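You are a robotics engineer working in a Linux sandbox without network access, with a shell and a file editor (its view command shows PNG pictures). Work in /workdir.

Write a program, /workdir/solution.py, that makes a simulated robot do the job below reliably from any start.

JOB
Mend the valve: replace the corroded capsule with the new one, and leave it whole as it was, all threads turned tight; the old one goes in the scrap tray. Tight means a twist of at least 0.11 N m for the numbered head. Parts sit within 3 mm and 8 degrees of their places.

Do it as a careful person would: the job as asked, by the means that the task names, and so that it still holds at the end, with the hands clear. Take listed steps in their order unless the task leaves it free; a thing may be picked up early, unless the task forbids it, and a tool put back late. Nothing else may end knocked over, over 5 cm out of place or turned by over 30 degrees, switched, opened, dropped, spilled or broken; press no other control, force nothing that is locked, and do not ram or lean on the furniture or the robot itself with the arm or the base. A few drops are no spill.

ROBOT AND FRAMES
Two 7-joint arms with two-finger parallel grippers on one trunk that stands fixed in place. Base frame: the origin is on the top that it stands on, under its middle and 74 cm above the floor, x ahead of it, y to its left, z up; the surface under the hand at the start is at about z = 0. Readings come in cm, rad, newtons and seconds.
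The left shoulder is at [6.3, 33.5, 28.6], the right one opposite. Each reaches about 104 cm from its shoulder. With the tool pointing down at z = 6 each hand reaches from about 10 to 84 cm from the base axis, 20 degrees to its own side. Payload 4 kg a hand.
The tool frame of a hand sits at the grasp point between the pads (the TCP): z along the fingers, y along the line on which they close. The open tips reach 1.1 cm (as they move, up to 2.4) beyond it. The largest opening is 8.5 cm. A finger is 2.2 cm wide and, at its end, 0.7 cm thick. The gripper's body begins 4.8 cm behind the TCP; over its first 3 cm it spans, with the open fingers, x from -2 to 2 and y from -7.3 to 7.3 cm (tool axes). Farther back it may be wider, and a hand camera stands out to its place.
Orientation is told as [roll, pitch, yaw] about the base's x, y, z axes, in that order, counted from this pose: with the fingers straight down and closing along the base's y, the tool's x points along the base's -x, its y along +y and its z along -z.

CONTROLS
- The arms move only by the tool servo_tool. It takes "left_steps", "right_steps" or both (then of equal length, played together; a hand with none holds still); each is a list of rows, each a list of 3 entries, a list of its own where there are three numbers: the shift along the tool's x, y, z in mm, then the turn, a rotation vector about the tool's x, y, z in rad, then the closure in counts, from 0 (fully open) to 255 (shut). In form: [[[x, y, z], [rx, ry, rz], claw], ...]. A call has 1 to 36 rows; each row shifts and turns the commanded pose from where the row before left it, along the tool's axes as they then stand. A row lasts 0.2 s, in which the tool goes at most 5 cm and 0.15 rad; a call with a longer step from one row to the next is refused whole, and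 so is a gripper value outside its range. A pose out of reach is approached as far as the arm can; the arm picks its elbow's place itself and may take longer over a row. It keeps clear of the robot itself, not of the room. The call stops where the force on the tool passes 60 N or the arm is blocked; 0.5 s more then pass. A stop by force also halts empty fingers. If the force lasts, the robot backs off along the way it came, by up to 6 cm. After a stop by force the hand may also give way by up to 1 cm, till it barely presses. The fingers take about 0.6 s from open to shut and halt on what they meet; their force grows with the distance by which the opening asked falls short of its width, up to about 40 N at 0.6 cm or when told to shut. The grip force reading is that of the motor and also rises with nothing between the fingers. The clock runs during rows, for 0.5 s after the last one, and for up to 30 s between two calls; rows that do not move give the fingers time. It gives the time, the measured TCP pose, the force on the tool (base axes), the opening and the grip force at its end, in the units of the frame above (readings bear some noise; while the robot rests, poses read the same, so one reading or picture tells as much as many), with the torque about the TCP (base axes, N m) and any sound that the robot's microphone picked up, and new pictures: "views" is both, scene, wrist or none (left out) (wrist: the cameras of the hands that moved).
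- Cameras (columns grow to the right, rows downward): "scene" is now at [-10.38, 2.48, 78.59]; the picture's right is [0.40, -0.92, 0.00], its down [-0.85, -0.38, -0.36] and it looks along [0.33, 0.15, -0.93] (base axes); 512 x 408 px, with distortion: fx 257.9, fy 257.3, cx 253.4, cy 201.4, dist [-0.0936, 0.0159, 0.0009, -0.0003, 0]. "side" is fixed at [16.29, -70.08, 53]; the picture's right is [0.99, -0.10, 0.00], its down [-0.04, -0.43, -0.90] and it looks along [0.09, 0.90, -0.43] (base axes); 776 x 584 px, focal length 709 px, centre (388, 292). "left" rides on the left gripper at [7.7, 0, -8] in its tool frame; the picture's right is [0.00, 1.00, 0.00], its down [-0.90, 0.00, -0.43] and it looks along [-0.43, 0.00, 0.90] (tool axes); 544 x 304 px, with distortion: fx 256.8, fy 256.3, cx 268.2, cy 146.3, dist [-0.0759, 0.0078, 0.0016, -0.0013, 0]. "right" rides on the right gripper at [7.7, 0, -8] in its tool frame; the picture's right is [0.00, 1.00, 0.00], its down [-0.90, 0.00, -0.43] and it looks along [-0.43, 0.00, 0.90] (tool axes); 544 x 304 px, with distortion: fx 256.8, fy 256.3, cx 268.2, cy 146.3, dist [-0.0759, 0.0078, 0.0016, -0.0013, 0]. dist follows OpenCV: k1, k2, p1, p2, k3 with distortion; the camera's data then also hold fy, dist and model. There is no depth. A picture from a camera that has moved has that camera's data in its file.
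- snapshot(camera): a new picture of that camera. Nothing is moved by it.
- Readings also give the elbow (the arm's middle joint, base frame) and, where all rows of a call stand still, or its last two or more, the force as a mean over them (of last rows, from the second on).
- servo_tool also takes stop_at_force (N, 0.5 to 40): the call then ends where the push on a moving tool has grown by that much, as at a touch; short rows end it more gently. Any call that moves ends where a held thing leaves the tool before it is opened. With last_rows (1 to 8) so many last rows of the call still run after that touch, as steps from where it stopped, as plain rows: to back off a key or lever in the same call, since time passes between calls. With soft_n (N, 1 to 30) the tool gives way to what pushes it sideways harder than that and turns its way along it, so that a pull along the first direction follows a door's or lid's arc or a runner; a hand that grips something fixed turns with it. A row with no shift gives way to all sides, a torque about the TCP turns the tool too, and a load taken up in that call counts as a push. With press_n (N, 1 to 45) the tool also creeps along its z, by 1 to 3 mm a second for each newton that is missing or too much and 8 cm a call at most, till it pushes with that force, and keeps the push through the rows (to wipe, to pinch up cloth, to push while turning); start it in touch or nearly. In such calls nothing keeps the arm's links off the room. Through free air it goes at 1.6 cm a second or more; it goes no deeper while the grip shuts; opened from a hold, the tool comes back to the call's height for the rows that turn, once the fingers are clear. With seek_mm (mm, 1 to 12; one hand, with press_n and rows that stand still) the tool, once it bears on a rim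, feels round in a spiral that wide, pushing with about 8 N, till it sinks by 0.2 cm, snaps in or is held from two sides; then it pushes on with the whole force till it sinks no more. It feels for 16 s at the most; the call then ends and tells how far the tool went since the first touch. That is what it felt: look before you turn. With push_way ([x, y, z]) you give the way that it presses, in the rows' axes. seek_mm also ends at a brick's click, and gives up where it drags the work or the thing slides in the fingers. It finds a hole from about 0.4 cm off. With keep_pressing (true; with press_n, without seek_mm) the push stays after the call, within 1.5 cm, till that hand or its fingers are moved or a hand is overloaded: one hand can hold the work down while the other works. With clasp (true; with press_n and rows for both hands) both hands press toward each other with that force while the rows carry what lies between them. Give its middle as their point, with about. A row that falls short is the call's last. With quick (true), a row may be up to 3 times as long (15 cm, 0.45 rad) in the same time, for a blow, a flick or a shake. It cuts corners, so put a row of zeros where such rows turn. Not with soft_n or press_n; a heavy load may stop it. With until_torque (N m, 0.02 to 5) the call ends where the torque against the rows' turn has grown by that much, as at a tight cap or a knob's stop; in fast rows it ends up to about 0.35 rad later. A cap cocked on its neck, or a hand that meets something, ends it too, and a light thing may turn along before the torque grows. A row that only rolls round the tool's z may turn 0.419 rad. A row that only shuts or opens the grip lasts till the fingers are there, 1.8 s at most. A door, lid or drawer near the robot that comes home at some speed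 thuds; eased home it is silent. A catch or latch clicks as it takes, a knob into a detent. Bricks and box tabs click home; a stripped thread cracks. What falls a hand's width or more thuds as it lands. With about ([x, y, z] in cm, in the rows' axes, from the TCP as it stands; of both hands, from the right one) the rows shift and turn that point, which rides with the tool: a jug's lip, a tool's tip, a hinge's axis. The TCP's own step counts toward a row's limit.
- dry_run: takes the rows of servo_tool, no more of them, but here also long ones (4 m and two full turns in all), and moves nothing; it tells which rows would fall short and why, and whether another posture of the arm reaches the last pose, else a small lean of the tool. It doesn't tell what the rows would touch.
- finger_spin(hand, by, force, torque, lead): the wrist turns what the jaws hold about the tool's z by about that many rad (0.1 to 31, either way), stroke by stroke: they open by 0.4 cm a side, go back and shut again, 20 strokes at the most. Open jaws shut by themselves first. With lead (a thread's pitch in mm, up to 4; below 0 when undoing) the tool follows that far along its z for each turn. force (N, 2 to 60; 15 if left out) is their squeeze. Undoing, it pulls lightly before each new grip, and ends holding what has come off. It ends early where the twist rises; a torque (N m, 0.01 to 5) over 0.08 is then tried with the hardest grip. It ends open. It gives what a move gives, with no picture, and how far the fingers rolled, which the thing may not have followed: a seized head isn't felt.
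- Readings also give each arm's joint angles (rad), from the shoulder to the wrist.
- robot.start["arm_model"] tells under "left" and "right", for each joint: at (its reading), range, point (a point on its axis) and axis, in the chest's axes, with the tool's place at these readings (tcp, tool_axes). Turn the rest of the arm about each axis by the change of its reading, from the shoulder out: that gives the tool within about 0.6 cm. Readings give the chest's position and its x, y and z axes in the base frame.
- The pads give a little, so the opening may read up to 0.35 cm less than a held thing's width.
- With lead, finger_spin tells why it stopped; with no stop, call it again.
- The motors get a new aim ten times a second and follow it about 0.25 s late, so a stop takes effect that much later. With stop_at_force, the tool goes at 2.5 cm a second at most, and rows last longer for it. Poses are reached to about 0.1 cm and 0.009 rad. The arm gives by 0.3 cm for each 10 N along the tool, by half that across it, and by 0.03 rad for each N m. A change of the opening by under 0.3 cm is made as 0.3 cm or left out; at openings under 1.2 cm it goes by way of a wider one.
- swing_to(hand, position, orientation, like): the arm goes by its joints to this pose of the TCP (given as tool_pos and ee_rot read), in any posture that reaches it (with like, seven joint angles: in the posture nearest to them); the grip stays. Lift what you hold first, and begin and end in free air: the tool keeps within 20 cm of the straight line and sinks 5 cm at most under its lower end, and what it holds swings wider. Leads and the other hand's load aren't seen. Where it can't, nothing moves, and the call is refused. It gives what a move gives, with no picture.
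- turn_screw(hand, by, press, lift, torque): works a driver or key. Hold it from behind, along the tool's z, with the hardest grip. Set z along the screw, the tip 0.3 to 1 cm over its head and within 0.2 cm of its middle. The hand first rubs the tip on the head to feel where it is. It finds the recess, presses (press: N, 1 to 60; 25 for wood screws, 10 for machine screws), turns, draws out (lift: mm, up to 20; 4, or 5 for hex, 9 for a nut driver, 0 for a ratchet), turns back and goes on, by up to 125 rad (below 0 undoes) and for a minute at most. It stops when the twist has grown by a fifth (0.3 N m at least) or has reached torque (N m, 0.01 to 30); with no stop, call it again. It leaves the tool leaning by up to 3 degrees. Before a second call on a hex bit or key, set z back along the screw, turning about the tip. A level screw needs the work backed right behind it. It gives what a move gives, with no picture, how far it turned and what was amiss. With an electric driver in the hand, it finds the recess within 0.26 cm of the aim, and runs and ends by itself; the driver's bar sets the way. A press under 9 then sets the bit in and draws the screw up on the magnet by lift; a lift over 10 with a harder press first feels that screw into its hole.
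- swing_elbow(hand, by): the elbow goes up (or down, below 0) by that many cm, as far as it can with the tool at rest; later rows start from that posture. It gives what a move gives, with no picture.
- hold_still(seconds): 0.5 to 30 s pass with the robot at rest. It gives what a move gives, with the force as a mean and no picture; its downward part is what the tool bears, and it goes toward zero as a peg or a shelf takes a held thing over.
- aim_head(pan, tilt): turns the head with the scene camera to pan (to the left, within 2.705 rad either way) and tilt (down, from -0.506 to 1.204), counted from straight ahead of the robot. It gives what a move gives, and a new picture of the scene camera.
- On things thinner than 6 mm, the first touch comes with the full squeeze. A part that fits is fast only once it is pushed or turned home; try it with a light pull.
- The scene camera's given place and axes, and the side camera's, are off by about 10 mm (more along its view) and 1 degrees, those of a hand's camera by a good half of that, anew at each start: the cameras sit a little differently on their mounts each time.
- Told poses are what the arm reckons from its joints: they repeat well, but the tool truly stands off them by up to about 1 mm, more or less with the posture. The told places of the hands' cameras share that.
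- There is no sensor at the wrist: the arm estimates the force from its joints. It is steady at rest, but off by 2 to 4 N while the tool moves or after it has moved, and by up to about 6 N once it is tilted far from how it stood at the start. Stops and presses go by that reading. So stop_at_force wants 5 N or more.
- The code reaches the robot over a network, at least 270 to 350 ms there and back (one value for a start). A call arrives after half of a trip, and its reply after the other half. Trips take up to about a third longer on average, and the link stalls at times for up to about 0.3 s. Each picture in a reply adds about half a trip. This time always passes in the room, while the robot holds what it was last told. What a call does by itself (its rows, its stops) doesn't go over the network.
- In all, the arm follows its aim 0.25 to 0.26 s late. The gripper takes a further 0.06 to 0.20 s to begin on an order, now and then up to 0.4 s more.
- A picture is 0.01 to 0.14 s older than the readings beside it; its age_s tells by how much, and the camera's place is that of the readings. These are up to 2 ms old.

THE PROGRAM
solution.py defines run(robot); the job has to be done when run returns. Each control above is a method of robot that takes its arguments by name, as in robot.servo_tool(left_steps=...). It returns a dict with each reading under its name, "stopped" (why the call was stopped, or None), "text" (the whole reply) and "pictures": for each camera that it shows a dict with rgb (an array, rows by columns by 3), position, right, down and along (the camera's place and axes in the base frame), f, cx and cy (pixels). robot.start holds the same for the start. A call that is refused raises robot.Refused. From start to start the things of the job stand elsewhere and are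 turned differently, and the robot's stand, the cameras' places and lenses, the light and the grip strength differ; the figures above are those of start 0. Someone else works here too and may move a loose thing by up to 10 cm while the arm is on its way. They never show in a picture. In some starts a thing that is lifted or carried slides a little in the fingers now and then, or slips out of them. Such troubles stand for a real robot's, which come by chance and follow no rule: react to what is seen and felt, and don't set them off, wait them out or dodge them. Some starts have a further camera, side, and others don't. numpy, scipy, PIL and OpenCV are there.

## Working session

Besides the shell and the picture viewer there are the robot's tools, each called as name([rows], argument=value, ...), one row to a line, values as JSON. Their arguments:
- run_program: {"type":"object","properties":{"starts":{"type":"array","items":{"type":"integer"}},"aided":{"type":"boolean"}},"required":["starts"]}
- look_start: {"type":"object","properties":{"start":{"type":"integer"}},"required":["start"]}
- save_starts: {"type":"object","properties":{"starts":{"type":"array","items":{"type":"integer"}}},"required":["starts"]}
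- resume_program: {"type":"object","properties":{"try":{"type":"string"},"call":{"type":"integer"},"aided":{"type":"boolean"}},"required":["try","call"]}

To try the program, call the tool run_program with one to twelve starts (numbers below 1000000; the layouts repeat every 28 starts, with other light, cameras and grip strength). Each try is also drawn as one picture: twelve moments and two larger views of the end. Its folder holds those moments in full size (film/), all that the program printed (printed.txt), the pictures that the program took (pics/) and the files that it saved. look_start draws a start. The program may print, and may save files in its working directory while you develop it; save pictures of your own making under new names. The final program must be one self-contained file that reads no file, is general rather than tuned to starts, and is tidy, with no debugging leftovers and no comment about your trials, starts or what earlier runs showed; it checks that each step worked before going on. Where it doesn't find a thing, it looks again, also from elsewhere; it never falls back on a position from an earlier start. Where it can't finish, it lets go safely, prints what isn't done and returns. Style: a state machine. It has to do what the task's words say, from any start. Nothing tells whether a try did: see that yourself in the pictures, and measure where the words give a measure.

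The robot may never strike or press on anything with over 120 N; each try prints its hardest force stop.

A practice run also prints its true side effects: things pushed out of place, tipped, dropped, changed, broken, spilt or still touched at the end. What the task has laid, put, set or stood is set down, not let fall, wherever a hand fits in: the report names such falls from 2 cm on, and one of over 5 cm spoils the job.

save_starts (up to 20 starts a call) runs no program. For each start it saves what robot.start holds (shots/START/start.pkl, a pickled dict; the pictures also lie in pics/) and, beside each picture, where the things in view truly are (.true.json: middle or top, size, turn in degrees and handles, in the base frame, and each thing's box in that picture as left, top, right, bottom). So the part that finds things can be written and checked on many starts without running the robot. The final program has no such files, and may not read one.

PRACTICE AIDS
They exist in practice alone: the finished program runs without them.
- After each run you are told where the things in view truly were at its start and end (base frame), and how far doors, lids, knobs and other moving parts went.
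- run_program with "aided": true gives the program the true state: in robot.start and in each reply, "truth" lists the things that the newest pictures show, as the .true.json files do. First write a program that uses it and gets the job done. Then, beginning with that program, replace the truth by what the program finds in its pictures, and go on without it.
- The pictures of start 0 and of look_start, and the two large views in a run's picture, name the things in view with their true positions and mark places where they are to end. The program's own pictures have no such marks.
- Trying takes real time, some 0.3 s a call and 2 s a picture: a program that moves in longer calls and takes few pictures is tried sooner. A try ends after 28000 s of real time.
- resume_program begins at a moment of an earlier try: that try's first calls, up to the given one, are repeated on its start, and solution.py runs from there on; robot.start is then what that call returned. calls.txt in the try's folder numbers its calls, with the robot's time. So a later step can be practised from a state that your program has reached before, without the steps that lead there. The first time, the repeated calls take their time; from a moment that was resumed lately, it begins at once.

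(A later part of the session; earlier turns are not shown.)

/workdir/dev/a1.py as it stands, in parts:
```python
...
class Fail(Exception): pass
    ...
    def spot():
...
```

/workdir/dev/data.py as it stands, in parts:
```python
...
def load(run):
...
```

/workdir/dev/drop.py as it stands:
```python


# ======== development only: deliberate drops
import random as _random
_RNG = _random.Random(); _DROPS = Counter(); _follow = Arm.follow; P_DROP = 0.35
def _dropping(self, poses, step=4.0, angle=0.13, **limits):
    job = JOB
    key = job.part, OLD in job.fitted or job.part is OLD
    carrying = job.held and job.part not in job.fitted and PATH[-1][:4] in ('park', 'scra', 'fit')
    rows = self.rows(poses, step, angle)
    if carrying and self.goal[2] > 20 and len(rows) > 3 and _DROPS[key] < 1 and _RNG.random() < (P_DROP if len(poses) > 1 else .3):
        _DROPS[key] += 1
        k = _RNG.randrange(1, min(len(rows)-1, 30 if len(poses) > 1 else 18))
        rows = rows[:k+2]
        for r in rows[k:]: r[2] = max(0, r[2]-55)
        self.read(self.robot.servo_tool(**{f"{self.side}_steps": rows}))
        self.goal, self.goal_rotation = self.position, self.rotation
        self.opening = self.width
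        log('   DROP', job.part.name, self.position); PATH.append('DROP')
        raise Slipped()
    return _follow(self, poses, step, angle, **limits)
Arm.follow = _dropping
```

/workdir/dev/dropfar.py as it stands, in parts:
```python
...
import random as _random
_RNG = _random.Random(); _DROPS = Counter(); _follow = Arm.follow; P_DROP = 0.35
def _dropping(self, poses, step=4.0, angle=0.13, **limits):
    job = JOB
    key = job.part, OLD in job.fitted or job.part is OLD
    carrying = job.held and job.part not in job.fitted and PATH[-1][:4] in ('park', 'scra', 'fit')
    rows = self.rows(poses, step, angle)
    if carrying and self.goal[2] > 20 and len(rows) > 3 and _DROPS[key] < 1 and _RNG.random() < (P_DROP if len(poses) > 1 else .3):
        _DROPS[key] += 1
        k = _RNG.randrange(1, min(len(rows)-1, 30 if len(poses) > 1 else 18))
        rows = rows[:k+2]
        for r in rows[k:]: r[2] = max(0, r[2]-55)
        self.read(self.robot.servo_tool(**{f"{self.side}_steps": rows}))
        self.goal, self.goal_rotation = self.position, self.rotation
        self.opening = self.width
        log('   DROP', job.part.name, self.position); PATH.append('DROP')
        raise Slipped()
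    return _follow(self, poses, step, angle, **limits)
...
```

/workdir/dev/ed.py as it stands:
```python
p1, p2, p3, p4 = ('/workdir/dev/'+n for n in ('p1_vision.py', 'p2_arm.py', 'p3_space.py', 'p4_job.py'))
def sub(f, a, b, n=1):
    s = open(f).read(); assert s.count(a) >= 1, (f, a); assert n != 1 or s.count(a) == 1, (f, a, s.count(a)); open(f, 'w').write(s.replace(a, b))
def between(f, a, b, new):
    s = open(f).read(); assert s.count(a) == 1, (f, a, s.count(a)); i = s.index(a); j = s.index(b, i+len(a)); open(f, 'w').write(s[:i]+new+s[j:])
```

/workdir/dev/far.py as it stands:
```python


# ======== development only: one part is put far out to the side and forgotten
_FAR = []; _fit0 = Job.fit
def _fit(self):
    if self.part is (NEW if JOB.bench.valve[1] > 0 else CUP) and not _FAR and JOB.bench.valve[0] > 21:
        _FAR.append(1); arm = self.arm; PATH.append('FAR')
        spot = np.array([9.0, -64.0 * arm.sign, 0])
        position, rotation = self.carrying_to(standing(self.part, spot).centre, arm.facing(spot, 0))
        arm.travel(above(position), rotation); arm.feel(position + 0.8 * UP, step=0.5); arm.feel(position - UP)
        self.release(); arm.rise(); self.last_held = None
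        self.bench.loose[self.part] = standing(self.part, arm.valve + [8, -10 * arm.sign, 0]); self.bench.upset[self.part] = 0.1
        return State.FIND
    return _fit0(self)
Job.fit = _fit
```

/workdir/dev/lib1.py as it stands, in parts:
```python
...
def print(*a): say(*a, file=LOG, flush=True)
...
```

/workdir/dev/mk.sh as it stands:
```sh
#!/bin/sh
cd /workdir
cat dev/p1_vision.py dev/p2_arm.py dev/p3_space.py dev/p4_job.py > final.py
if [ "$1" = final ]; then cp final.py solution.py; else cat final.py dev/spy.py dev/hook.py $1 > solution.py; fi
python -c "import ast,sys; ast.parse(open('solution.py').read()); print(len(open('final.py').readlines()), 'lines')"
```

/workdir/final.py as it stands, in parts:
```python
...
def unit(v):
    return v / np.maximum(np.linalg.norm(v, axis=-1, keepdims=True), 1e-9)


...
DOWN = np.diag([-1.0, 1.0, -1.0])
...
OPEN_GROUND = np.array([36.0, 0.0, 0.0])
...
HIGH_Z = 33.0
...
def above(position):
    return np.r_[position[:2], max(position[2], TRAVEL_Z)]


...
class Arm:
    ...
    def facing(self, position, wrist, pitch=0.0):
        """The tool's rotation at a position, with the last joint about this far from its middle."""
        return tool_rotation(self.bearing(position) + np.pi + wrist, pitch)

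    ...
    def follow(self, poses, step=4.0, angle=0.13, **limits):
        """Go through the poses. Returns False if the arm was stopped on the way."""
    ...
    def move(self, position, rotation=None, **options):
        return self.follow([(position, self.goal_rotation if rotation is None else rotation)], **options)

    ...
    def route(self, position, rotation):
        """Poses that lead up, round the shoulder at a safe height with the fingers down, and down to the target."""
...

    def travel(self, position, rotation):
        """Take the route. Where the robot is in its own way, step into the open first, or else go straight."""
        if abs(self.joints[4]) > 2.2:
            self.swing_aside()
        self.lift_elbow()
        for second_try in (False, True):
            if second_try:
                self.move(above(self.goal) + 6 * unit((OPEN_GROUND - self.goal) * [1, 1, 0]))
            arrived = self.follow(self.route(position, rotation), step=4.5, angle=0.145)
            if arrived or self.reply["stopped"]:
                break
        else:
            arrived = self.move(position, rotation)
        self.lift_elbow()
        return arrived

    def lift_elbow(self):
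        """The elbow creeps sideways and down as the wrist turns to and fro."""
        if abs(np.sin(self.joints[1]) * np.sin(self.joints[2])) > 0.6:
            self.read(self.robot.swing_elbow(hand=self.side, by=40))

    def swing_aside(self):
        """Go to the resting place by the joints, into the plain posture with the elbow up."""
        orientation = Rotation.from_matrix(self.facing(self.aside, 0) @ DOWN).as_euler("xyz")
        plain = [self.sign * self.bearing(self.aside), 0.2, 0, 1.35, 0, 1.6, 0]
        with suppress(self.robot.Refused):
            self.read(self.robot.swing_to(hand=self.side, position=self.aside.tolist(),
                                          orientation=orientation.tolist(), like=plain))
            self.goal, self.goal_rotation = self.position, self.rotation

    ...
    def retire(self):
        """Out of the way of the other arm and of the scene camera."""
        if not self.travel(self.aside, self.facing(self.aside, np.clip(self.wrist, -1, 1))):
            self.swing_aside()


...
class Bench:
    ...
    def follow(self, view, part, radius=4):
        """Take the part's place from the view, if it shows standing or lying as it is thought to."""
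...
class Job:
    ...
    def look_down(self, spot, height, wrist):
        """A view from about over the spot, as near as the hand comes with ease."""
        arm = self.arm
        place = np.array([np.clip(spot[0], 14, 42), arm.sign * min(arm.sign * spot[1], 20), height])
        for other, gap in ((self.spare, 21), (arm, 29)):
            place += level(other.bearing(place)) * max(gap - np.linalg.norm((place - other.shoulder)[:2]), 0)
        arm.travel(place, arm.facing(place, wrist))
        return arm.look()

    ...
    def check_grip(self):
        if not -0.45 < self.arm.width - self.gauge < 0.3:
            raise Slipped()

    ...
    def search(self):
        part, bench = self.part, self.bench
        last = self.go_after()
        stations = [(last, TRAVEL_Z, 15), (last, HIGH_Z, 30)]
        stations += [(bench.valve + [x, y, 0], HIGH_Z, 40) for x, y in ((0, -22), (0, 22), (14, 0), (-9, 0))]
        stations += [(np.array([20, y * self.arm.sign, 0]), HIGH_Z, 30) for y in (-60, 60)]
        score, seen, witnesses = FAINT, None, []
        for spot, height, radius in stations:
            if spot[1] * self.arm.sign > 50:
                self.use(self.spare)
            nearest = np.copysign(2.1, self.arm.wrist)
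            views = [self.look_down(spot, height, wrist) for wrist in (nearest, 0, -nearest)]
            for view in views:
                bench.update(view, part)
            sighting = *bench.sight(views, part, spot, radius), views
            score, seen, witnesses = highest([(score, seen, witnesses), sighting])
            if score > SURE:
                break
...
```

```bash
cd /workdir && n=$(grep -n "DROP pressure" runs/039_start309/log.txt | tail -1 | cut -d: -f1); sed -n "$((n-2)),$((n+62))p" runs/039_start309/log.txt | grep -v "      T " | cut -c1-200
```

```text
   # 429 l 901.1 [30.01, 3.94, 16.6] [0.0, -0.002, 2.044] F [1.1, 0.7, 1.3] Mz 0.15 w 2.81  ['heard: thud']
   DROP pressure cup [30.01  3.94 16.6 ]
== 429 RECOVER pressure cup left 901.1
   release [30.01  3.96 13.59] twist 0.0 wrist -0.2
   on_valve pressure cup False
   on_valve pressure cup False
== 437 FIND pressure cup left 915.3
== 437 SEARCH pressure cup left 915.3
   sight pressure 3 15 1.53 [41.26  8.37  0.85  0.    0.    1.  ] err [-0.04 -0.03 -0.05] tilt 180
== 443 SEARCH pressure cup left 931.6
   sight pressure 3 15 1.14 [41.29  8.37  0.85  0.    0.    1.  ] err [-0.01 -0.03 -0.05] tilt 180
   sight pressure 3 30 1.26 [41.31  8.4   0.85  0.    0.    1.  ] err [ 0.01  0.   -0.05] tilt 180
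== 455 PICK pressure cup left 961.5
   plan -0.1 [42.39 10.61  2.43 -1.46  1.    0.54  2.8   1.5   9.25  0.04] call 463
   # 467 l 997.6 [43.37, 12.67, 22.11] [0.003, 1.004, 1.121] F [-0.8, 0.7, 2.6] Mz 0.33 w 4.33 stopped in row 2 (left hand): TOUCH 
== 469 SEARCH pressure cup left 1000.0
   sight pressure 3 15 1.19 [41.29  8.41  0.85  0.    0.    1.  ] err [-0.01  0.01 -0.05] tilt 180
   sight pressure 3 30 1.28 [41.32  8.42  0.85  0.    0.    1.  ] err [ 0.02  0.02 -0.05] tilt 180
== 481 PICK pressure cup left 1030.5
   plan -0.1 [42.39 10.63  2.43 -1.46  1.    0.54  2.8   1.5   9.25  0.06] call 489
   # 493 l 1066.3 [43.41, 12.68, 22.09] [-0.004, 1.004, 1.114] F [1.0, -0.7, 3.5] Mz 0.19 w 4.33 stopped in row 2 (left hand): TOUCH 
== 495 SEARCH pressure cup left 1068.7
   # 497 r 1080.2 [50.62, -10.6, 41.69] [0.002, -0.005, 1.81] F [0.1, 0.0, 1.5] Mz 0.05 w 8.51  ['right hand out of reach, approached as far as the arm can: row 22 (row 22: joint 1, 6 at its end (1 is
   # 498 r 1081.4 [48.05, -8.71, 41.79] [-0.004, -0.01, 1.805] F [-0.6, -0.9, 1.0] Mz -0.09 w 8.51  ['right hand out of reach, approached as far as the arm can: row 2 (row 2: joint 1 at its end (1 is 
   # 499 r 1082.6 [48.0, -8.88, 41.73] [0.0, -0.003, 1.805] F [-1.3, 0.4, 1.0] Mz -0.12 w 8.51  ['right hand out of reach, approached as far as the arm can: row 2 (row 2: joint 1 at its end (1 is at t
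   # 500 r 1083.8 [47.58, -7.84, 40.29] [-0.003, -0.012, 1.803] F [-1.7, 0.7, 2.5] Mz -0.03 w 8.51  ['right hand out of reach, approached as far as the arm can: row 1 (row 1: joint 1 at its end (1 is 
   SW 501 swing_elbow r 1084.9 [47.59, -7.85, 40.3] [32.71, -33.99, 61.1] [3.056, -0.702, 1.712, 1.04, 0.73, 1.873, -2.368] 
   SW 503 swing_elbow r 1086.5 [47.59, -7.85, 40.3] [32.71, -33.99, 61.1] [3.056, -0.702, 1.712, 1.04, 0.73, 1.873, -2.368] 
   # 504 r 1087.7 [47.6, -7.95, 40.28] [-0.011, -0.002, 1.805] F [-0.2, 1.2, 2.3] Mz -0.01 w 8.51  ['right hand out of reach, approached as far as the arm can: row 2 (row 2: joint 1 at its end (1 is a
   # 505 r 1088.7 [46.69, -7.35, 40.33] [-0.01, -0.001, 1.803] F [-0.6, 0.6, 2.1] Mz 0.01 w 8.51  ['right hand out of reach, approached as far as the arm can: row 1 (row 1: joint 1 at its end (1 is at
   # 506 r 1089.9 [46.76, -7.42, 40.44] [-0.003, -0.012, 1.794] F [0.1, 0.9, 1.9] Mz 0.1 w 8.51  ['right hand out of reach, approached as far as the arm can: row 2 (row 2: joint 1 at its end (1 is at 
   # 507 r 1090.9 [46.71, -6.98, 39.92] [-0.006, -0.012, 1.857] F [-0.4, -0.9, 2.3] Mz 0.09 w 8.51  ['right hand out of reach, approached as far as the arm can: row 1 (row 1: joint 1 at its end (1 is 
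   SW 508 swing_elbow r 1092.0 [46.72, -7.0, 39.87] [32.49, -33.82, 61.29] [3.065, -0.696, 1.709, 1.07, 0.721, 1.855, -2.347] 
   SW 510 swing_elbow r 1093.6 [46.72, -7.0, 39.88] [32.49, -33.82, 61.29] [3.065, -0.696, 1.709, 1.07, 0.721, 1.855, -2.347] 
   # 511 r 1095.3 [46.88, -6.89, 40.0] [-0.016, -0.023, 1.967] F [-1.1, 0.0, 1.0] Mz 0.05 w 8.51  ['right hand out of reach, approached as far as the arm can: row 3 (row 3: joint 1 at its end (1 is at
   # 512 r 1096.3 [45.26, -5.95, 40.06] [-0.024, -0.015, 1.963] F [-0.3, -0.1, 1.7] Mz -0.07 w 8.51  ['right hand out of reach, approached as far as the arm can: row 1 (row 1: joint 1 at its end (1 is
   # 513 r 1097.5 [45.31, -5.84, 40.19] [-0.026, -0.026, 2.009] F [-0.9, -0.3, 0.7] Mz 0.02 w 8.51  ['right hand out of reach, approached as far as the arm can: row 2 (row 2: joint 1 at its end (1 is 
   # 514 r 1098.5 [45.22, -5.32, 39.52] [-0.028, -0.026, 1.921] F [-1.4, 0.0, 1.1] Mz -0.02 w 8.51  ['right hand out of reach, approached as far as the arm can: row 1 (row 1: joint 1 at its end (1 is 
   SW 515 swing_elbow r 1099.8 [45.24, -5.32, 39.51] [32.49, -33.8, 61.3] [3.063, -0.696, 1.66, 1.127, 0.726, 1.813, -2.353] 
   sight pressure 3 15 1.52 [41.2   9.    1.4  -0.91  0.4   0.  ] err [-0.1  0.6  0.5] tilt 180
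   SW 517 swing_elbow r 1102.0 [45.24, -5.34, 39.5] [32.1, -33.79, 61.59] [3.063, -0.684, 1.684, 1.127, 0.709, 1.805, -2.34] 
   # 518 r 1103.2 [45.26, -5.32, 39.49] [-0.026, -0.026, 1.927] F [0.2, 0.3, 1.3] Mz 0.0 w 8.51  ['right hand out of reach, approached as far as the arm can: row 2 (row 2: joint 1 at its end (1 is at 
   # 519 r 1104.2 [44.51, -4.87, 39.59] [-0.03, -0.035, 1.922] F [-0.5, 0.2, 0.7] Mz -0.09 w 8.51  ['right hand out of reach, approached as far as the arm can: row 1 (row 1: joint 1 at its end (1 is a
   # 520 r 1105.4 [44.52, -4.8, 39.58] [-0.038, -0.031, 1.93] F [-0.7, -0.3, 0.2] Mz 0.02 w 8.51  ['right hand out of reach, approached as far as the arm can: row 2 (row 2: joint 1 at its end (1 is at
   # 521 r 1106.4 [44.54, -4.56, 39.14] [-0.037, -0.033, 1.95] F [-0.7, 0.7, 0.6] Mz 0.05 w 8.51  ['right hand out of reach, approached as far as the arm can: row 1 (row 1: joint 1 at its end (1 is at
   SW 522 swing_elbow r 1107.6 [44.54, -4.58, 39.14] [32.61, -34.0, 61.2] [3.06, -0.7, 1.63, 1.161, 0.735, 1.794, -2.367] 
== 523 PICK pressure cup right 1107.6
   SW 524 swing_elbow r 1109.2 [44.54, -4.57, 39.14] [32.61, -34.0, 61.2] [3.06, -0.7, 1.63, 1.161, 0.737, 1.794, -2.367] 
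   # 525 r 1110.4 [44.42, -4.3, 39.16] [-0.042, -0.042, 2.002] F [-0.3, 0.1, 1.9] Mz 0.03 w 8.51  ['right hand out of reach, approached as far as the arm can: row 2 (row 2: joint 1 at its end (1 is at
   # 526 r 1111.4 [42.67, -3.53, 39.05] [-0.046, -0.04, 2.004] F [-0.9, 0.5, 1.4] Mz -0.02 w 8.51  ['right hand out of reach, approached as far as the arm can: row 1 (row 1: joint 1 at its end (1 is a
   # 527 r 1112.4 [42.66, -3.53, 39.06] [-0.046, -0.04, 2.004] F [-0.9, 0.2, 1.1] Mz -0.03 w 8.51  ['right hand out of reach, approached as far as the arm can: row 1 (row 1: joint 1 at its end (1 is a
   # 528 r 1113.6 [42.65, -3.4, 39.06] [-0.046, -0.04, 2.021] F [-1.4, 0.1, 0.9] Mz 0.01 w 8.51  ['right hand out of reach, approached as far as the arm can: row 1 (row 1: joint 1 at its end (1 is at 
   SW 529 swing_elbow r 1114.7 [42.66, -3.41, 39.06] [31.0, -33.7, 62.4] [3.065, -0.651, 1.672, 1.204, 0.668, 1.74, -2.309] 
   SW 531 swing_elbow r 1116.3 [42.66, -3.41, 39.06] [31.0, -33.7, 62.4] [3.065, -0.651, 1.672, 1.204, 0.668, 1.74, -2.309] 
   # 532 r 1117.3 [42.66, -3.41, 39.06] [-0.046, -0.04, 2.021] F [-1.5, 0.1, 0.9] Mz 0.01 w 8.51  ['right hand out of reach, approached as far as the arm can: row 1 (row 1: joint 1 at its end (1 is at
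   # 533 r 1119.0 [40.02, -2.3, 39.12] [-0.059, -0.051, 2.021] F [-1.4, 0.4, 1.0] Mz -0.07 w 8.51  ['right hand out of reach, approached as far as the arm can: row 2 (row 2: joint 1 at its end (1 is a
   # 534 r 1120.0 [40.08, -2.33, 39.04] [-0.056, -0.047, 2.021] F [-1.8, 1.5, 2.0] Mz 0.05 w 8.51  ['right hand out of reach, approached as far as the arm can: row 1 (row 1: joint 1 at its end (1 is a
   # 535 r 1121.0 [40.16, -2.24, 39.03] [-0.056, -0.049, 1.986] F [-1.1, 1.0, 0.8] Mz 0.03 w 8.51  ['right hand out of reach, approached as far as the arm can: row 1 (row 1: joint 1 at its end (1 is a
   # 537 r 1122.5 [40.26, -2.24, 39.13] [-0.056, -0.049, 1.986] F [-1.8, 0.5, -0.4] Mz -0.06 w 8.51  ['right hand out of reach, approached as far as the arm can: row 1 (row 1: joint 1 at its end (1 is
   # 538 r 1123.5 [39.38, -1.88, 39.17] [-0.059, -0.056, 1.986] F [-0.5, 0.9, 1.0] Mz 0.09 w 8.51  ['right hand out of reach, approached as far as the arm can: row 1 (row 1: joint 1 at its end (1 is a
   # 539 r 1124.5 [39.4, -2.01, 39.1] [-0.06, -0.057, 1.988] F [-1.6, 0.6, 1.3] Mz 0.02 w 8.51  ['right hand out of reach, approached as far as the arm can: row 1 (row 1: joint 1 at its end (1 is at t
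   # 540 r 1125.5 [39.51, -1.92, 39.13] [-0.059, -0.056, 1.978] F [-2.2, 0.8, 1.1] Mz 0.01 w 8.51  ['right hand out of reach, approached as far as the arm can: row 1 (row 1: joint 1 at its end (1 is a
   plan -0.1 None call 541
```

```bash
cd /workdir && python - <<'E'
import json, glob, numpy as np
for d in sorted(glob.glob('runs/03[5689]_*')):
    try: R=[json.loads(l) for l in open(d+'/rec.jsonl')]
    except Exception: continue
    out=[]
    for s in ('left','right'):
        J=np.array([r[s+'_joint angles'] for r in R])
        out.append('%s j1 %.1f..%.1f j2min %.2f |j3| %.1f'%(s[0],J[:,0].min(),J[:,0].max(),J[:,1].min(),abs(J[:,2]).max()))
    print(d[5:],' | '.join(out))
E
python - <<'E'
import pickle,glob
s=pickle.load(open(sorted(glob.glob('/workdir/shots/*/start.pkl'))[0],'rb'))
print([j['range'] for j in (s['arm_model']['right']['joints'] if 'joints' in s['arm_model']['right'] else [])] or s['arm_model']['right'].keys())
E
grep -n "DROP\|TOUCH\|==.*PICK\|plan" runs/039_start316/log.txt | cut -c1-170 | tail -42
```

```text
035_start208 l j1 -0.3..1.2 j2min -0.04 |j3| 0.9 | r j1 -0.3..1.3 j2min 0.15 |j3| 1.5
035_start212 l j1 0.3..2.7 j2min -0.65 |j3| 2.2 | r j1 -0.4..1.4 j2min 0.15 |j3| 1.1
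035_start216 l j1 0.0..1.7 j2min -0.08 |j3| 1.2 | r j1 -0.3..1.2 j2min 0.08 |j3| 1.0
035_start217 l j1 -0.1..1.6 j2min 0.16 |j3| 0.6 | r j1 0.2..2.6 j2min -0.37 |j3| 2.2
035_start218 l j1 -0.7..1.1 j2min 0.11 |j3| 1.0 | r j1 -0.8..1.4 j2min 0.08 |j3| 1.3
035_start219 l j1 -0.2..1.5 j2min 0.15 |j3| 0.8 | r j1 -1.2..1.6 j2min 0.09 |j3| 1.7
035_start220 l j1 -0.5..1.2 j2min 0.07 |j3| 0.6 | r j1 -1.1..1.5 j2min 0.06 |j3| 1.3
035_start221 l j1 -0.2..1.9 j2min 0.16 |j3| 1.1 | r j1 -0.6..0.6 j2min -0.04 |j3| 1.3
035_start222 l j1 1.5..3.1 j2min -0.63 |j3| 2.2 | r j1 -0.2..1.4 j2min 0.15 |j3| 1.0
035_start223 l j1 -0.2..1.8 j2min 0.16 |j3| 0.6 | r j1 -0.4..0.8 j2min -0.05 |j3| 1.0
036_start224 l j1 0.2..2.7 j2min -0.75 |j3| 2.3 | r j1 -0.1..1.8 j2min -0.05 |j3| 1.0
036_start226 l j1 -1.2..2.0 j2min 0.05 |j3| 1.2 | r j1 -3.0..0.9 j2min -0.89 |j3| 3.0
036_start229 l j1 -1.0..1.9 j2min -0.15 |j3| 1.1 | r j1 -0.8..1.9 j2min 0.09 |j3| 1.2
036_start233 l j1 -2.9..2.8 j2min -0.84 |j3| 2.8 | r j1 -0.1..1.9 j2min -0.09 |j3| 1.2
036_start236 l j1 0.0..1.4 j2min -0.02 |j3| 1.2 | r j1 -1.1..1.4 j2min -0.07 |j3| 1.7
036_start240 l j1 0.3..2.7 j2min -0.23 |j3| 2.1 | r j1 -0.1..1.5 j2min 0.14 |j3| 1.0
036_start242 l j1 -1.1..0.9 j2min 0.00 |j3| 1.2 | r j1 -1.4..1.4 j2min 0.09 |j3| 1.2
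036_start245 l j1 -3.0..1.8 j2min -0.74 |j3| 3.0 | r j1 -1.3..2.7 j2min -0.53 |j3| 2.2
036_start249 l j1 -0.3..1.8 j2min 0.15 |j3| 1.1 | r j1 -0.6..0.6 j2min -0.04 |j3| 1.3
036_start251 l j1 -0.1..1.6 j2min 0.11 |j3| 0.9 | r j1 -0.7..0.5 j2min -0.04 |j3| 1.4
038_start309 l j1 -0.1..1.7 j2min 0.10 |j3| 1.1 | r j1 1.5..3.1 j2min -0.70 |j3| 2.3
038_start311 l j1 -1.1..2.0 j2min -0.09 |j3| 1.3 | r j1 -0.4..1.4 j2min 0.13 |j3| 1.0
038_start313 l j1 -0.8..1.9 j2min 0.09 |j3| 1.2 | r j1 -0.5..1.4 j2min 0.08 |j3| 1.0
038_start314 l j1 -0.6..1.2 j2min 0.10 |j3| 1.0 | r j1 -0.9..1.2 j2min 0.15 |j3| 1.5
039_start224 l j1 -0.3..2.7 j2min -0.75 |j3| 2.3 | r j1 -0.1..1.8 j2min -0.51 |j3| 1.8
039_start309 l j1 -0.4..2.0 j2min 0.10 |j3| 1.4 | r j1 1.5..3.1 j2min -0.74 |j3| 2.3
039_start311 l j1 -1.1..1.5 j2min -0.14 |j3| 1.3 | r j1 -0.4..3.1 j2min -0.84 |j3| 2.9
039_start313 l j1 -0.8..1.0 j2min 0.09 |j3| 1.1 | r j1 -1.1..1.6 j2min 0.10 |j3| 1.1
039_start314 l j1 -0.7..1.3 j2min -0.08 |j3| 1.1 | r j1 -1.1..3.1 j2min -0.84 |j3| 1.7
039_start316 l j1 -0.8..1.8 j2min -0.04 |j3| 1.5 | r j1 -1.0..1.7 j2min -0.16 |j3| 1.3
dict_keys(['at', 'range', 'point', 'axis', 'slides', 'tcp', 'tool_axes'])
135:   DROP pressure cup [33.67 -5.9  22.08]
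144:== 212 PICK pressure cup right 569.2
145:   plan -0.1 [33.36 -4.11  2.61 -1.6   0.    0.44  2.8   1.5   0.12  1.45] call 215
154:   # 230 r 627.6 [8.86, -63.95, 2.67] [0.004, 0.002, 1.662] F [0.5, -1.0, 2.2] Mz 0.18 w 2.83 stopped in row 6 (right hand): TOUCH 
168:== 286 PICK pressure cup left 792.1
169:   plan -0.1 [29.43 30.31  3.39 -1.65 -0.5   0.26  1.7   1.5  12.6   0.61] call 294
173:   plan -0.5 [35.92  5.12  3.77 -0.2   0.1   0.34  1.7   1.5  15.17  3.11] call 307
175:   # 311 l 864.9 [35.98, 4.98, 3.89] [-0.002, 0.106, 2.173] F [0.0, -0.9, 1.3] Mz 0.06 w 1.36 stopped in row 5 (left hand): TOUCH 
198:== 389 PICK pressure cup right 1068.8
199:   plan -0.1 [  8.89 -64.     2.61   1.4    0.     0.25   2.8    1.5    0.12   0.14] call 397
211:   # 412 r 1137.4 [22.99, -1.0, 14.46] [-0.002, 0.002, -1.245] F [0.1, -0.2, 1.7] Mz -0.17 w 2.81 stopped in row 5 (right hand): TOUCH 
216:   # 416 r 1142.0 [22.95, -0.84, 14.5] [-0.002, 0.002, -1.245] F [-0.2, -0.6, 1.0] Mz 0.04 w 2.81 stopped in row 4 (right hand): TOUCH 
223:   # 420 r 1147.8 [23.13, -0.98, 13.34] [-0.002, 0.0, -1.245] F [0.6, -0.5, 0.8] Mz -0.04 w 2.81 stopped in row 10 (right hand): TOUCH 
230:== 426 PICK numbered head right 1155.2
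231:   plan -0.1 [14.02 12.02  3.38  0.8   0.    0.58  4.7   1.5   0.13  4.1 ] call 427
242:   # 442 r 1194.2 [23.03, -0.93, 12.98] [0.0, 0.002, -1.981] F [-0.7, 0.0, 1.8] Mz 0.09 w 4.6 stopped in row 15 (right hand): TOUCH 
244:   # 444 r 1198.5 [23.09, -0.99, 12.93] [0.0, 0.002, -2.976] F [-0.2, -1.2, 0.6] Mz -0.03 w 4.6 stopped in row 5 (right hand): TOUCH 
276:== 493 PICK tamper guard right 1331.7
277:   plan -0.1 [ 32.05 -12.93   4.61   0.8    0.     0.37   5.6    1.5    0.14   4.71] call 494
285:   DROP tamper guard [25.19 -2.9  22.01]
296:== 532 PICK tamper guard right 1423.4
297:   plan -0.1 [ 45.28 -24.39   4.46   0.     0.55  -0.56   5.6    1.5    6.19   1.19] call 540
303:== 552 PICK tamper guard right 1489.8
304:   plan -0.1 [ 44.98 -23.77   4.19  -0.62   0.8   -0.42   5.6    1.5    7.86   0.47] call 560
312:   plan -0.5 [36.15 -9.08  4.57  1.02  0.7   0.1   5.6   1.5   2.95  3.42] call 572
319:   # 577 r 1568.7 [36.22, -9.02, 4.51] [-0.002, 0.701, -1.434] F [1.4, 1.1, 0.7] Mz 0.04 w 5.59 stopped in row 5 (right hand): TOUCH 
327:== 587 PICK tamper guard right 1590.0
328:   plan -0.1 [36.08 -8.14  4.61  0.8   0.    0.48  5.6   1.5  15.11  3.04] call 588
335:   plan -0.5 [36.2  -9.45  4.22  1.03  1.2   0.2   5.6   1.5  19.69  3.27] call 600
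344:   # 605 r 1644.0 [36.15, -9.54, 4.05] [-0.007, 1.204, -1.438] F [-0.4, -0.5, -1.2] Mz -0.12 w 5.45 stopped in row 6 (right hand): TOUCH 
353:== 618 PICK tamper guard left 1681.7
354:   plan -0.1 [36.71 -9.94  3.91 -0.46  0.    0.7   5.6   1.5   9.13  3.53] call 619
361:   plan -0.5 [36.07 -7.95  3.91 -1.6   0.    0.67  5.6   1.5  14.48  3.02] call 631
366:   # 635 l 1727.8 [36.04, -7.92, 3.91] [0.004, 0.0, 0.592] F [-0.1, -0.4, 2.3] Mz 0.13 w 5.57 stopped in row 7 (left hand): TOUCH 
374:== 647 PICK tamper guard left 1751.1
375:   plan -0.1 [35.73 -7.63  3.91  1.54  0.    0.66  5.6   1.5   6.19  1.96] call 648
382:   plan -0.5 [ 29.05 -14.29   4.24   1.42   1.2    0.48   5.6    1.5    4.86   1.28] call 661
389:   # 665 l 1799.1 [28.89, -14.27, 4.16] [0.0, 1.203, -2.85] F [0.9, -0.1, -1.0] Mz 0.21 w 5.47 stopped in row 7 (left hand): TOUCH 
400:== 676 PICK tamper guard left 1823.4
401:   plan -0.1 [ 28.75 -14.11   4.61  -1.     0.     0.71   5.6    1.5    0.14   2.66] call 677
413:   # 692 l 1865.2 [22.91, -1.03, 12.55] [-0.003, 0.0, 0.225] F [-0.3, -0.2, 0.9] Mz 0.21 w 5.57 stopped in row 25 (left hand): TOUCH 
416:   # 696 l 1871.7 [23.04, -1.01, 16.28] [-0.003, 0.0, 0.225] F [0.2, 1.0, 1.7] Mz 0.1 w 0.0 stopped in row 9 (left hand): TOUCH 
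```

```bash
cd /workdir && sed -n 150,200p runs/039_start316/log.txt | cut -c1-190; grep -h "sight pressure 3" runs/03[5689]_*/log.txt | python -c "
import sys,re,numpy as np
good=[];bad=[]
for l in sys.stdin:
    m=re.search(r'sight pressure 3 (\d+) (\S+) \[(.*?)\] err \[(.*?)\]',l)
    if not m: continue
    e=np.linalg.norm([float(x) for x in m.group(4).split()][:2]); (good if e<1.5 else bad).append((float(m.group(2)),m.group(3)))
print('good',np.sort([g[0] for g in good]))
print('bad',sorted(bad)[::-1][:14])"
```

```text
      T 227 pressure cup [8.8, -64.0, 20.4] 109.0 1
      T 228 pressure cup [8.8, -64.0, 2.7] 109.0 1
      T 229 pressure cup [8.8, -64.0, 1.8] 109.0 1
      T 230 pressure cup [8.9, -64.1, 0.9] 109.0 0
   # 230 r 627.6 [8.86, -63.95, 2.67] [0.004, 0.002, 1.662] F [0.5, -1.0, 2.2] Mz 0.18 w 2.83 stopped in row 6 (right hand): TOUCH 
      T 231 pressure cup [8.9, -64.1, 0.9] 108.0 0
   release [  8.85 -63.97   0.01] twist -0.01 wrist 0.0
== 232 FIND pressure cup right 631.2
== 232 SEARCH pressure cup right 631.2
   sight pressure 3 15 0.0 None err None tilt 0
   sight pressure 3 30 0.68 [37.43 19.35  1.4  -0.98  0.19  0.  ] err [28.53 83.45  0.5 ] tilt 0
   sight pressure 3 40 0.65 [-7.45 15.05  1.4  -0.08  1.    0.  ] err [-16.35  79.15   0.5 ] tilt 0
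   SW 257 swing_elbow r 705.9 [22.98, 19.98, 33.05] [16.39, -10.8, 62.8] [1.155, 0.627, -0.232, 0.922, 0.136, 1.606, 2.026] 
   sight pressure 3 40 1.14 [29.66 31.38  1.4   0.98 -0.21  0.  ] err [20.76 95.48  0.5 ] tilt 0
   sight pressure 3 40 1.05 [29.67 31.29  1.4   0.98  0.2   0.  ] err [20.77 95.39  0.5 ] tilt 0
   sight pressure 3 40 1.02 [29.55 31.21  1.4  -0.97  0.25  0.  ] err [20.65 95.31  0.5 ] tilt 0
   sight pressure 3 30 1.09 [  8.87 -64.02   0.85   0.     0.     1.  ] err [-0.03  0.08 -0.05] tilt 0
   sight pressure 3 30 1.13 [29.46 32.01  1.4  -1.   -0.03  0.  ] err [20.56 96.11  0.5 ] tilt 0
== 286 PICK pressure cup left 792.1
   plan -0.1 [29.43 30.31  3.39 -1.65 -0.5   0.26  1.7   1.5  12.6   0.61] call 294
   sight pressure 1 4 0.84 [29.4  30.75  1.4  -0.98  0.17  0.  ] err [20.5  94.85  0.5 ] tilt 0
   held [-0.09  0.    2.37] [-0.  1.  0.] err [-86.08  -0.34  46.23]
== 306 PARK pressure cup left 847.1
   plan -0.5 [35.92  5.12  3.77 -0.2   0.1   0.34  1.7   1.5  15.17  3.11] call 307
   held [-0.09  0.    2.37] [-0.  1.  0.] err [-39.26 -61.51 -22.84]
   # 311 l 864.9 [35.98, 4.98, 3.89] [-0.002, 0.106, 2.173] F [0.0, -0.9, 1.3] Mz 0.06 w 1.36 stopped in row 5 (left hand): TOUCH 
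   release [36.08  4.85  0.67] twist 0.08 wrist -0.2
   sight pressure 1 4 1.11 [36.38  5.12  1.4  -0.85 -0.53  0.  ] err [27.48 69.22  0.5 ] tilt 0
== 315 FIND pressure cup left 869.6
== 315 SEARCH pressure cup left 869.6
   sight pressure 3 15 0.93 [35.98  4.98  1.4   0.61  0.79  0.  ] err [27.08 69.08  0.5 ] tilt 0
   sight pressure 3 30 1.12 [35.83  4.82  1.4   0.82  0.57  0.  ] err [26.93 68.92  0.5 ] tilt 0
== 327 TAKE pressure cup left 901.5
      T 331 capsule [23.0, -1.1, 10.4] -124.0 0
== 331 RECOVER pressure cup left 914.0
   on_valve pressure cup False
   on_valve pressure cup False
== 339 FIND pressure cup left 927.1
== 339 SEARCH pressure cup left 927.1
   sight pressure 3 15 0.88 [35.82  4.96  1.4   0.98  0.19  0.  ] err [26.92 69.06  0.5 ] tilt 0
   sight pressure 3 30 0.97 [35.94  5.03  1.4   0.99  0.14  0.  ] err [27.04 69.13  0.5 ] tilt 0
   SW 357 swing_elbow l 975.5 [22.98, -19.99, 32.96] [17.41, 10.89, 62.59] [1.117, 0.635, -0.318, 0.918, 0.182, 1.611, 2.005] 
   sight pressure 3 40 1.03 [35.91  4.88  1.4   0.99  0.15  0.  ] err [27.01 68.98  0.5 ] tilt 0
   sight pressure 3 40 1.01 [35.21  5.49  1.4   0.66  0.75  0.  ] err [26.31 69.59  0.5 ] tilt 0
   sight pressure 3 40 1.06 [35.87  4.78  1.4   0.81  0.59  0.  ] err [26.97 68.88  0.5 ] tilt 0
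   sight pressure 3 40 0.91 [35.9   5.11  1.4   1.    0.08  0.  ] err [27.   69.21  0.5 ] tilt 0
   sight pressure 3 30 1.01 [29.64 54.58  1.4   0.94  0.33  0.  ] err [ 20.74 118.68   0.5 ] tilt 0
   sight pressure 3 30 1.08 [  8.89 -64.     0.85   0.     0.     1.  ] err [-0.01  0.1  -0.05] tilt 0
== 389 PICK pressure cup right 1068.8
   plan -0.1 [  8.89 -64.     2.61   1.4    0.     0.25   2.8    1.5    0.12   0.14] call 397
   sight pressure 1 4 0.49 [  8.09 -63.84   0.85   0.     0.     1.  ] err [-0.81  0.26 -0.05] tilt 0
good [0.78 1.08 1.09 1.14 1.19 1.26 1.28 1.36 1.42 1.43 1.46 1.48 1.48 1.48
 1.48 1.49 1.49 1.49 1.52 1.52 1.52 1.52 1.52 1.53 1.53 1.53 1.53 1.53
 1.53 1.53 1.53 1.53 1.53 1.54 1.54 1.55 1.56 1.56 1.56 1.57 1.57 1.57
 1.58 1.58 1.58 1.58 1.63 1.64 1.66 1.68 1.68 1.69 1.7  1.71 1.71 1.71
 1.72 1.72 1.72 1.72 1.73 1.73 1.73 1.73 1.74 1.74 1.74 1.75 1.76 1.76
 1.77 1.77 1.77 1.78 1.78 1.81 1.81 1.82 1.82 1.83 1.83 1.83 1.84 1.84
 1.84 1.85 1.85 1.85 1.86 1.87 1.87 1.87 1.88 1.88 1.92]
bad [(1.93, ' 40.01 -20.11   0.85   0.     0.     1.  '), (1.9, '19.32 -0.05  0.85  0.    0.    1.  '), (1.87, '16.3   4.23  0.85  0.    0.    1.  '), (1.86, ' 40.01 -20.13   0.85   0.     0.     1.  '), (1.83, '19.32 -0.06  0.85  0.    0.    1.  '), (1.81, ' 40.06 -20.3    0.85   0.     0.     1.  '), (1.7, '22.29 35.43  0.85  0.    0.    1.  '), (1.59, '22.28 35.45  0.85  0.    0.    1.  '), (1.58, '16.58  4.07  1.4   0.99 -0.15  0.  '), (1.14, '29.66 31.38  1.4   0.98 -0.21  0.  '), (1.13, '29.46 32.01  1.4  -1.   -0.03  0.  '), (1.12, '35.83  4.82  1.4   0.82  0.57  0.  '), (1.06, '35.87  4.78  1.4   0.81  0.59  0.  '), (1.05, '29.67 31.29  1.4   0.98  0.2   0.  ')]
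```

```bash
cd /workdir && python - <<'E'
import json, glob, numpy as np, collections
H=collections.defaultdict(list)
for d in sorted(glob.glob('runs/0[23]*')):
    try: R=[json.loads(l) for l in open(d+'/rec.jsonl')]
    except Exception: continue
    for r in R:
        s=r['cam']
        if s in('left','right') and r.get(s+'_gripper_force',0)>12:
            w=r[s+'_gripper_width']; g=min((1.7,2.0,2.8,3.2,4.2,4.7,5.6,6.0),key=lambda g:abs(g-0.05-w)); H[g].append((round(w-g,2),d[5:]))
for g in sorted(H):
    a=np.array([x[0] for x in H[g]]); print(g,len(a),np.percentile(a,[0,.5,2,50,98,99.5,100]).round(2),sorted(set(H[g]))[:5])
E
```

```text
1.7 10 [-0.34 -0.34 -0.34 -0.02  0.01  0.01  0.01] [(-0.34, '039_start316'), (-0.3, '031_start16'), (-0.02, '035_start223'), (-0.02, '036_start226'), (0.0, '039_start309')]
2.0 515 [-0.06 -0.05 -0.05 -0.03  0.02  0.02  0.24] [(-0.06, '036_start249'), (-0.05, '021_start11'), (-0.05, '026_start5'), (-0.05, '026_start7'), (-0.05, '027_start11')]
2.8 452 [-0.41 -0.13 -0.05  0.01  0.05  0.07  0.13] [(-0.41, '039_start313'), (-0.13, '029_start9'), (-0.09, '039_start316'), (-0.08, '028_start2'), (-0.07, '036_start226')]
3.2 22 [-0.02 -0.02 -0.02  0.    0.04  0.04  0.04] [(-0.02, '039_start309'), (-0.01, '028_start2'), (-0.01, '034_start208'), (0.0, '029_start12'), (0.0, '031_start12')]
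4.2 10 [-0.03 -0.03 -0.03  0.    0.    0.    0.  ] [(-0.03, '027_start3'), (0.0, '027_start3')]
4.7 467 [-0.26 -0.26 -0.22 -0.14 -0.01 -0.01 -0.01] [(-0.26, '021_start3'), (-0.26, '028_start6'), (-0.25, '029_start9'), (-0.23, '026_start5'), (-0.22, '021_start3')]
5.6 431 [-0.2  -0.18 -0.16 -0.05  0.    0.    0.01] [(-0.2, '034_start212'), (-0.18, '032_start203'), (-0.17, '034_start212'), (-0.16, '027_start6'), (-0.16, '028_start6')]
6.0 7 [-0.08 -0.08 -0.08 -0.08 -0.01 -0.01 -0.01] [(-0.08, '029_start8'), (-0.08, '036_start229'), (-0.04, '031_start12'), (-0.01, '029_start8')]
```

```bash
cd /workdir && python - <<'E'
import json
for d,lo,hi in (('runs/039_start313',2.3,2.5),('runs/031_start16',1.3,1.5)):
    for l in open(d+'/rec.jsonl'):
        r=json.loads(l); s=r['cam']
        if s in('left','right') and r[s+'_gripper_force']>12 and lo<r[s+'_gripper_width']<hi: print(d,r['clock'],r[s+'_tool_pos'],r[s+'_gripper_width'],[(t['name'],t.get('centre'),t.get('tilt')) for t in r['truth'] if 'caps' in t['name'] or 'cup' in t['name']])
E
grep -n "==.*new capsule" runs/039_start313/log.txt | head -8; n=$(grep -n "== .*PICK new" runs/039_start313/log.txt | head -1| cut -d: -f1); sed -n "$n,$((n+22))p" runs/039_start313/log.txt | cut -c1-190
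```

```text
runs/039_start313 None [46.93, -18.67, 2.56] 2.39 [('capsule', [23.0, 4.1, 10.4], 0), ('pressure cup', [49.0, -20.4, 0.9], 179)]
runs/039_start313 None [36.61, -4.37, 22.07] 2.39 [('capsule', [23.0, 4.1, 10.4], 0), ('pressure cup', [36.1, -3.0, 19.3], 94), ('corroded capsule', [20.9, -6.9, 2.0], 0)]
runs/031_start16 None [29.49, 41.77, 3.57] 1.4 [('capsule', [23.0, 9.1, 10.4], 0), ('pressure cup', [-96.6, 38.3, -72.6], 90)]
runs/031_start16 None [36.97, 13.9, 21.92] 1.4 [('capsule', [23.0, 9.1, 10.4], 0), ('pressure cup', [-96.6, 38.3, -72.6], 90)]
102:== 151 FIND new capsule right 414.5
104:== 153 PICK new capsule right 418.0
112:== 173 RECOVER new capsule right 477.2
117:== 181 FIND new capsule right 491.6
118:== 181 SEARCH new capsule right 491.6
120:== 187 PICK new capsule right 508.9
127:== 199 PARK new capsule right 543.8
133:== 201 RECOVER new capsule right 550.7
== 153 PICK new capsule right 418.0
   plan -0.1 [ 7.62 11.79  4.16  1.4   0.    0.58  2.    1.5   0.16  2.1 ] call 161
   sight new 1 4 1.93 [ 7.63 11.89  1.6   0.    0.    1.  ] err [ 0.03 -0.01  0.  ] tilt 0
   held [-0.02  0.    2.46] [ 0. -0. -1.] err [-0.02  0.02  0.  ]
      T 171 capsule [7.6, 12.0, 3.6] 179.0 1
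      T 172 capsule [7.6, 12.0, 18.6] 179.0 1
      T 173 capsule [42.0, -14.8, 1.0] 80.0 90
   # 173 r 477.2 [41.87, -15.03, 22.09] [-0.005, 0.004, -1.753] F [-0.1, -0.8, -0.5] Mz 0.07 w 1.07 stopped in row 16 (right hand): the held thing left the tool ['heard: thud']
== 173 RECOVER new capsule right 477.2
      T 174 capsule [41.5, -17.8, 1.0] -100.0 90
   release [ 41.89 -15.05  18.05] twist 0.0 wrist 0.91
   on_valve new capsule False
   on_valve new capsule False
== 181 FIND new capsule right 491.6
== 181 SEARCH new capsule right 491.6
   sight new 3 15 1.76 [ 41.48 -17.77   1.    -0.99   0.15   0.  ] err [-0.02  0.03  0.  ] tilt 90
== 187 PICK new capsule right 508.9
   plan -0.1 [ 41.11 -17.72   2.83  -0.58   0.2    0.14   2.     1.5    9.68   1.24] call 188
   sight new 1 4 1.97 [ 41.42 -17.76   1.    -0.99   0.16   0.  ] err [-0.08  0.04  0.  ] tilt 90
      T 196 capsule [41.5, -17.8, 1.0] -98.0 90
   held [ 0.02 -0.    1.93] [-0.98 -0.01 -0.2 ] err [-0.08 -0.   -0.02]
      T 198 capsule [40.9, -17.7, 3.9] -98.0 90
      T 199 capsule [41.0, -17.7, 20.2] -98.0 90
```

```bash
cd /workdir && cat > /tmp/e.py <<'E'
import sys; sys.path.insert(0, '/workdir/dev')
from ed import *
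between(p2, "    def travel(self, position, rotation):", "    def lift_elbow(self):", '''    def travel(self, position, rotation):
        """Take the route. Where the robot is in its own way, step into the open first, or else go straight."""
        for second_try in (False, True):
            self.untwist()
            self.lift_elbow()
            if second_try:
                self.move(above(self.goal) + 6 * unit((OPEN_GROUND - self.goal) * [1, 1, 0]))
            arrived = self.follow(self.route(position, rotation), step=4.5, angle=0.145)
            if arrived or self.reply["stopped"]:
                break
        else:
            arrived = self.move(position, rotation)
        self.lift_elbow()
        return arrived

    def untwist(self):
        """With its shoulder or its wrist flipped over, the arm soon brings a joint to its end."""
        if abs(self.joints[0]) > 2.3 or abs(self.joints[4]) > 2.2:
            self.swing_aside()

''')
sub(p2, '''        orientation = Rotation.from_matrix(self.facing(self.aside, 0) @ DOWN).as_euler("xyz")
''', '''        self.move(np.r_[self.goal[:2], self.aside[2]])
        orientation = Rotation.from_matrix(self.facing(self.aside, 0) @ DOWN).as_euler("xyz")
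''')
sub(p2, '''        if not self.travel(self.aside, self.facing(self.aside, np.clip(self.wrist, -1, 1))):
            self.swing_aside()''', '''        if not self.travel(self.aside, self.facing(self.aside, np.clip(self.wrist, -1, 1))) or self.joints[1] < 0:
            self.swing_aside()''')
sub(p4, '''        arm = self.arm
        positions, rotations, costs =''', '''        arm = self.arm
        arm.untwist()
        positions, rotations, costs =''')
sub(p4, "        stations += [(np.array([20, y * self.arm.sign, 0]), HIGH_Z, 30) for y in (-60, 60)]\n",
        "        stations += [(arm.aside, HIGH_Z, 40) for arm in (self.arm, self.spare)]\n")
sub(p4, "            if spot[1] * self.arm.sign > 50:\n", "            if spot is self.spare.aside:\n")
sub(p4, "        if not -0.45 < self.arm.width - self.gauge < 0.3:", "        if not -min(0.15 * self.gauge, 0.45) < self.arm.width - self.gauge < 0.3:")
E
python /tmp/e.py && sh dev/mk.sh dev/drop.py && sed -i 's/P_DROP = 0.35/P_DROP = 0.2/; s/else .3)/else .15)/' dev/drop.py && cat dev/drop.py dev/far.py > dev/dropfar.py && sed -i 's/and JOB.bench.valve\[0\] > 21/and JOB.bench.valve[0] > 21 and JOB.bench.valve[1] in _near(9, -1)/' dev/dropfar.py && cat >> dev/dropfar.py <<'E'
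class _near:
    def __init__(s, *v): s.v = v
    def __contains__(s, y): return any(abs(y - v) < 1 for v in s.v)
E
sh dev/mk.sh dev/dropfar.py; awk 'length>120' final.py | wc -l
```

```text
1448 lines
1448 lines
0
```

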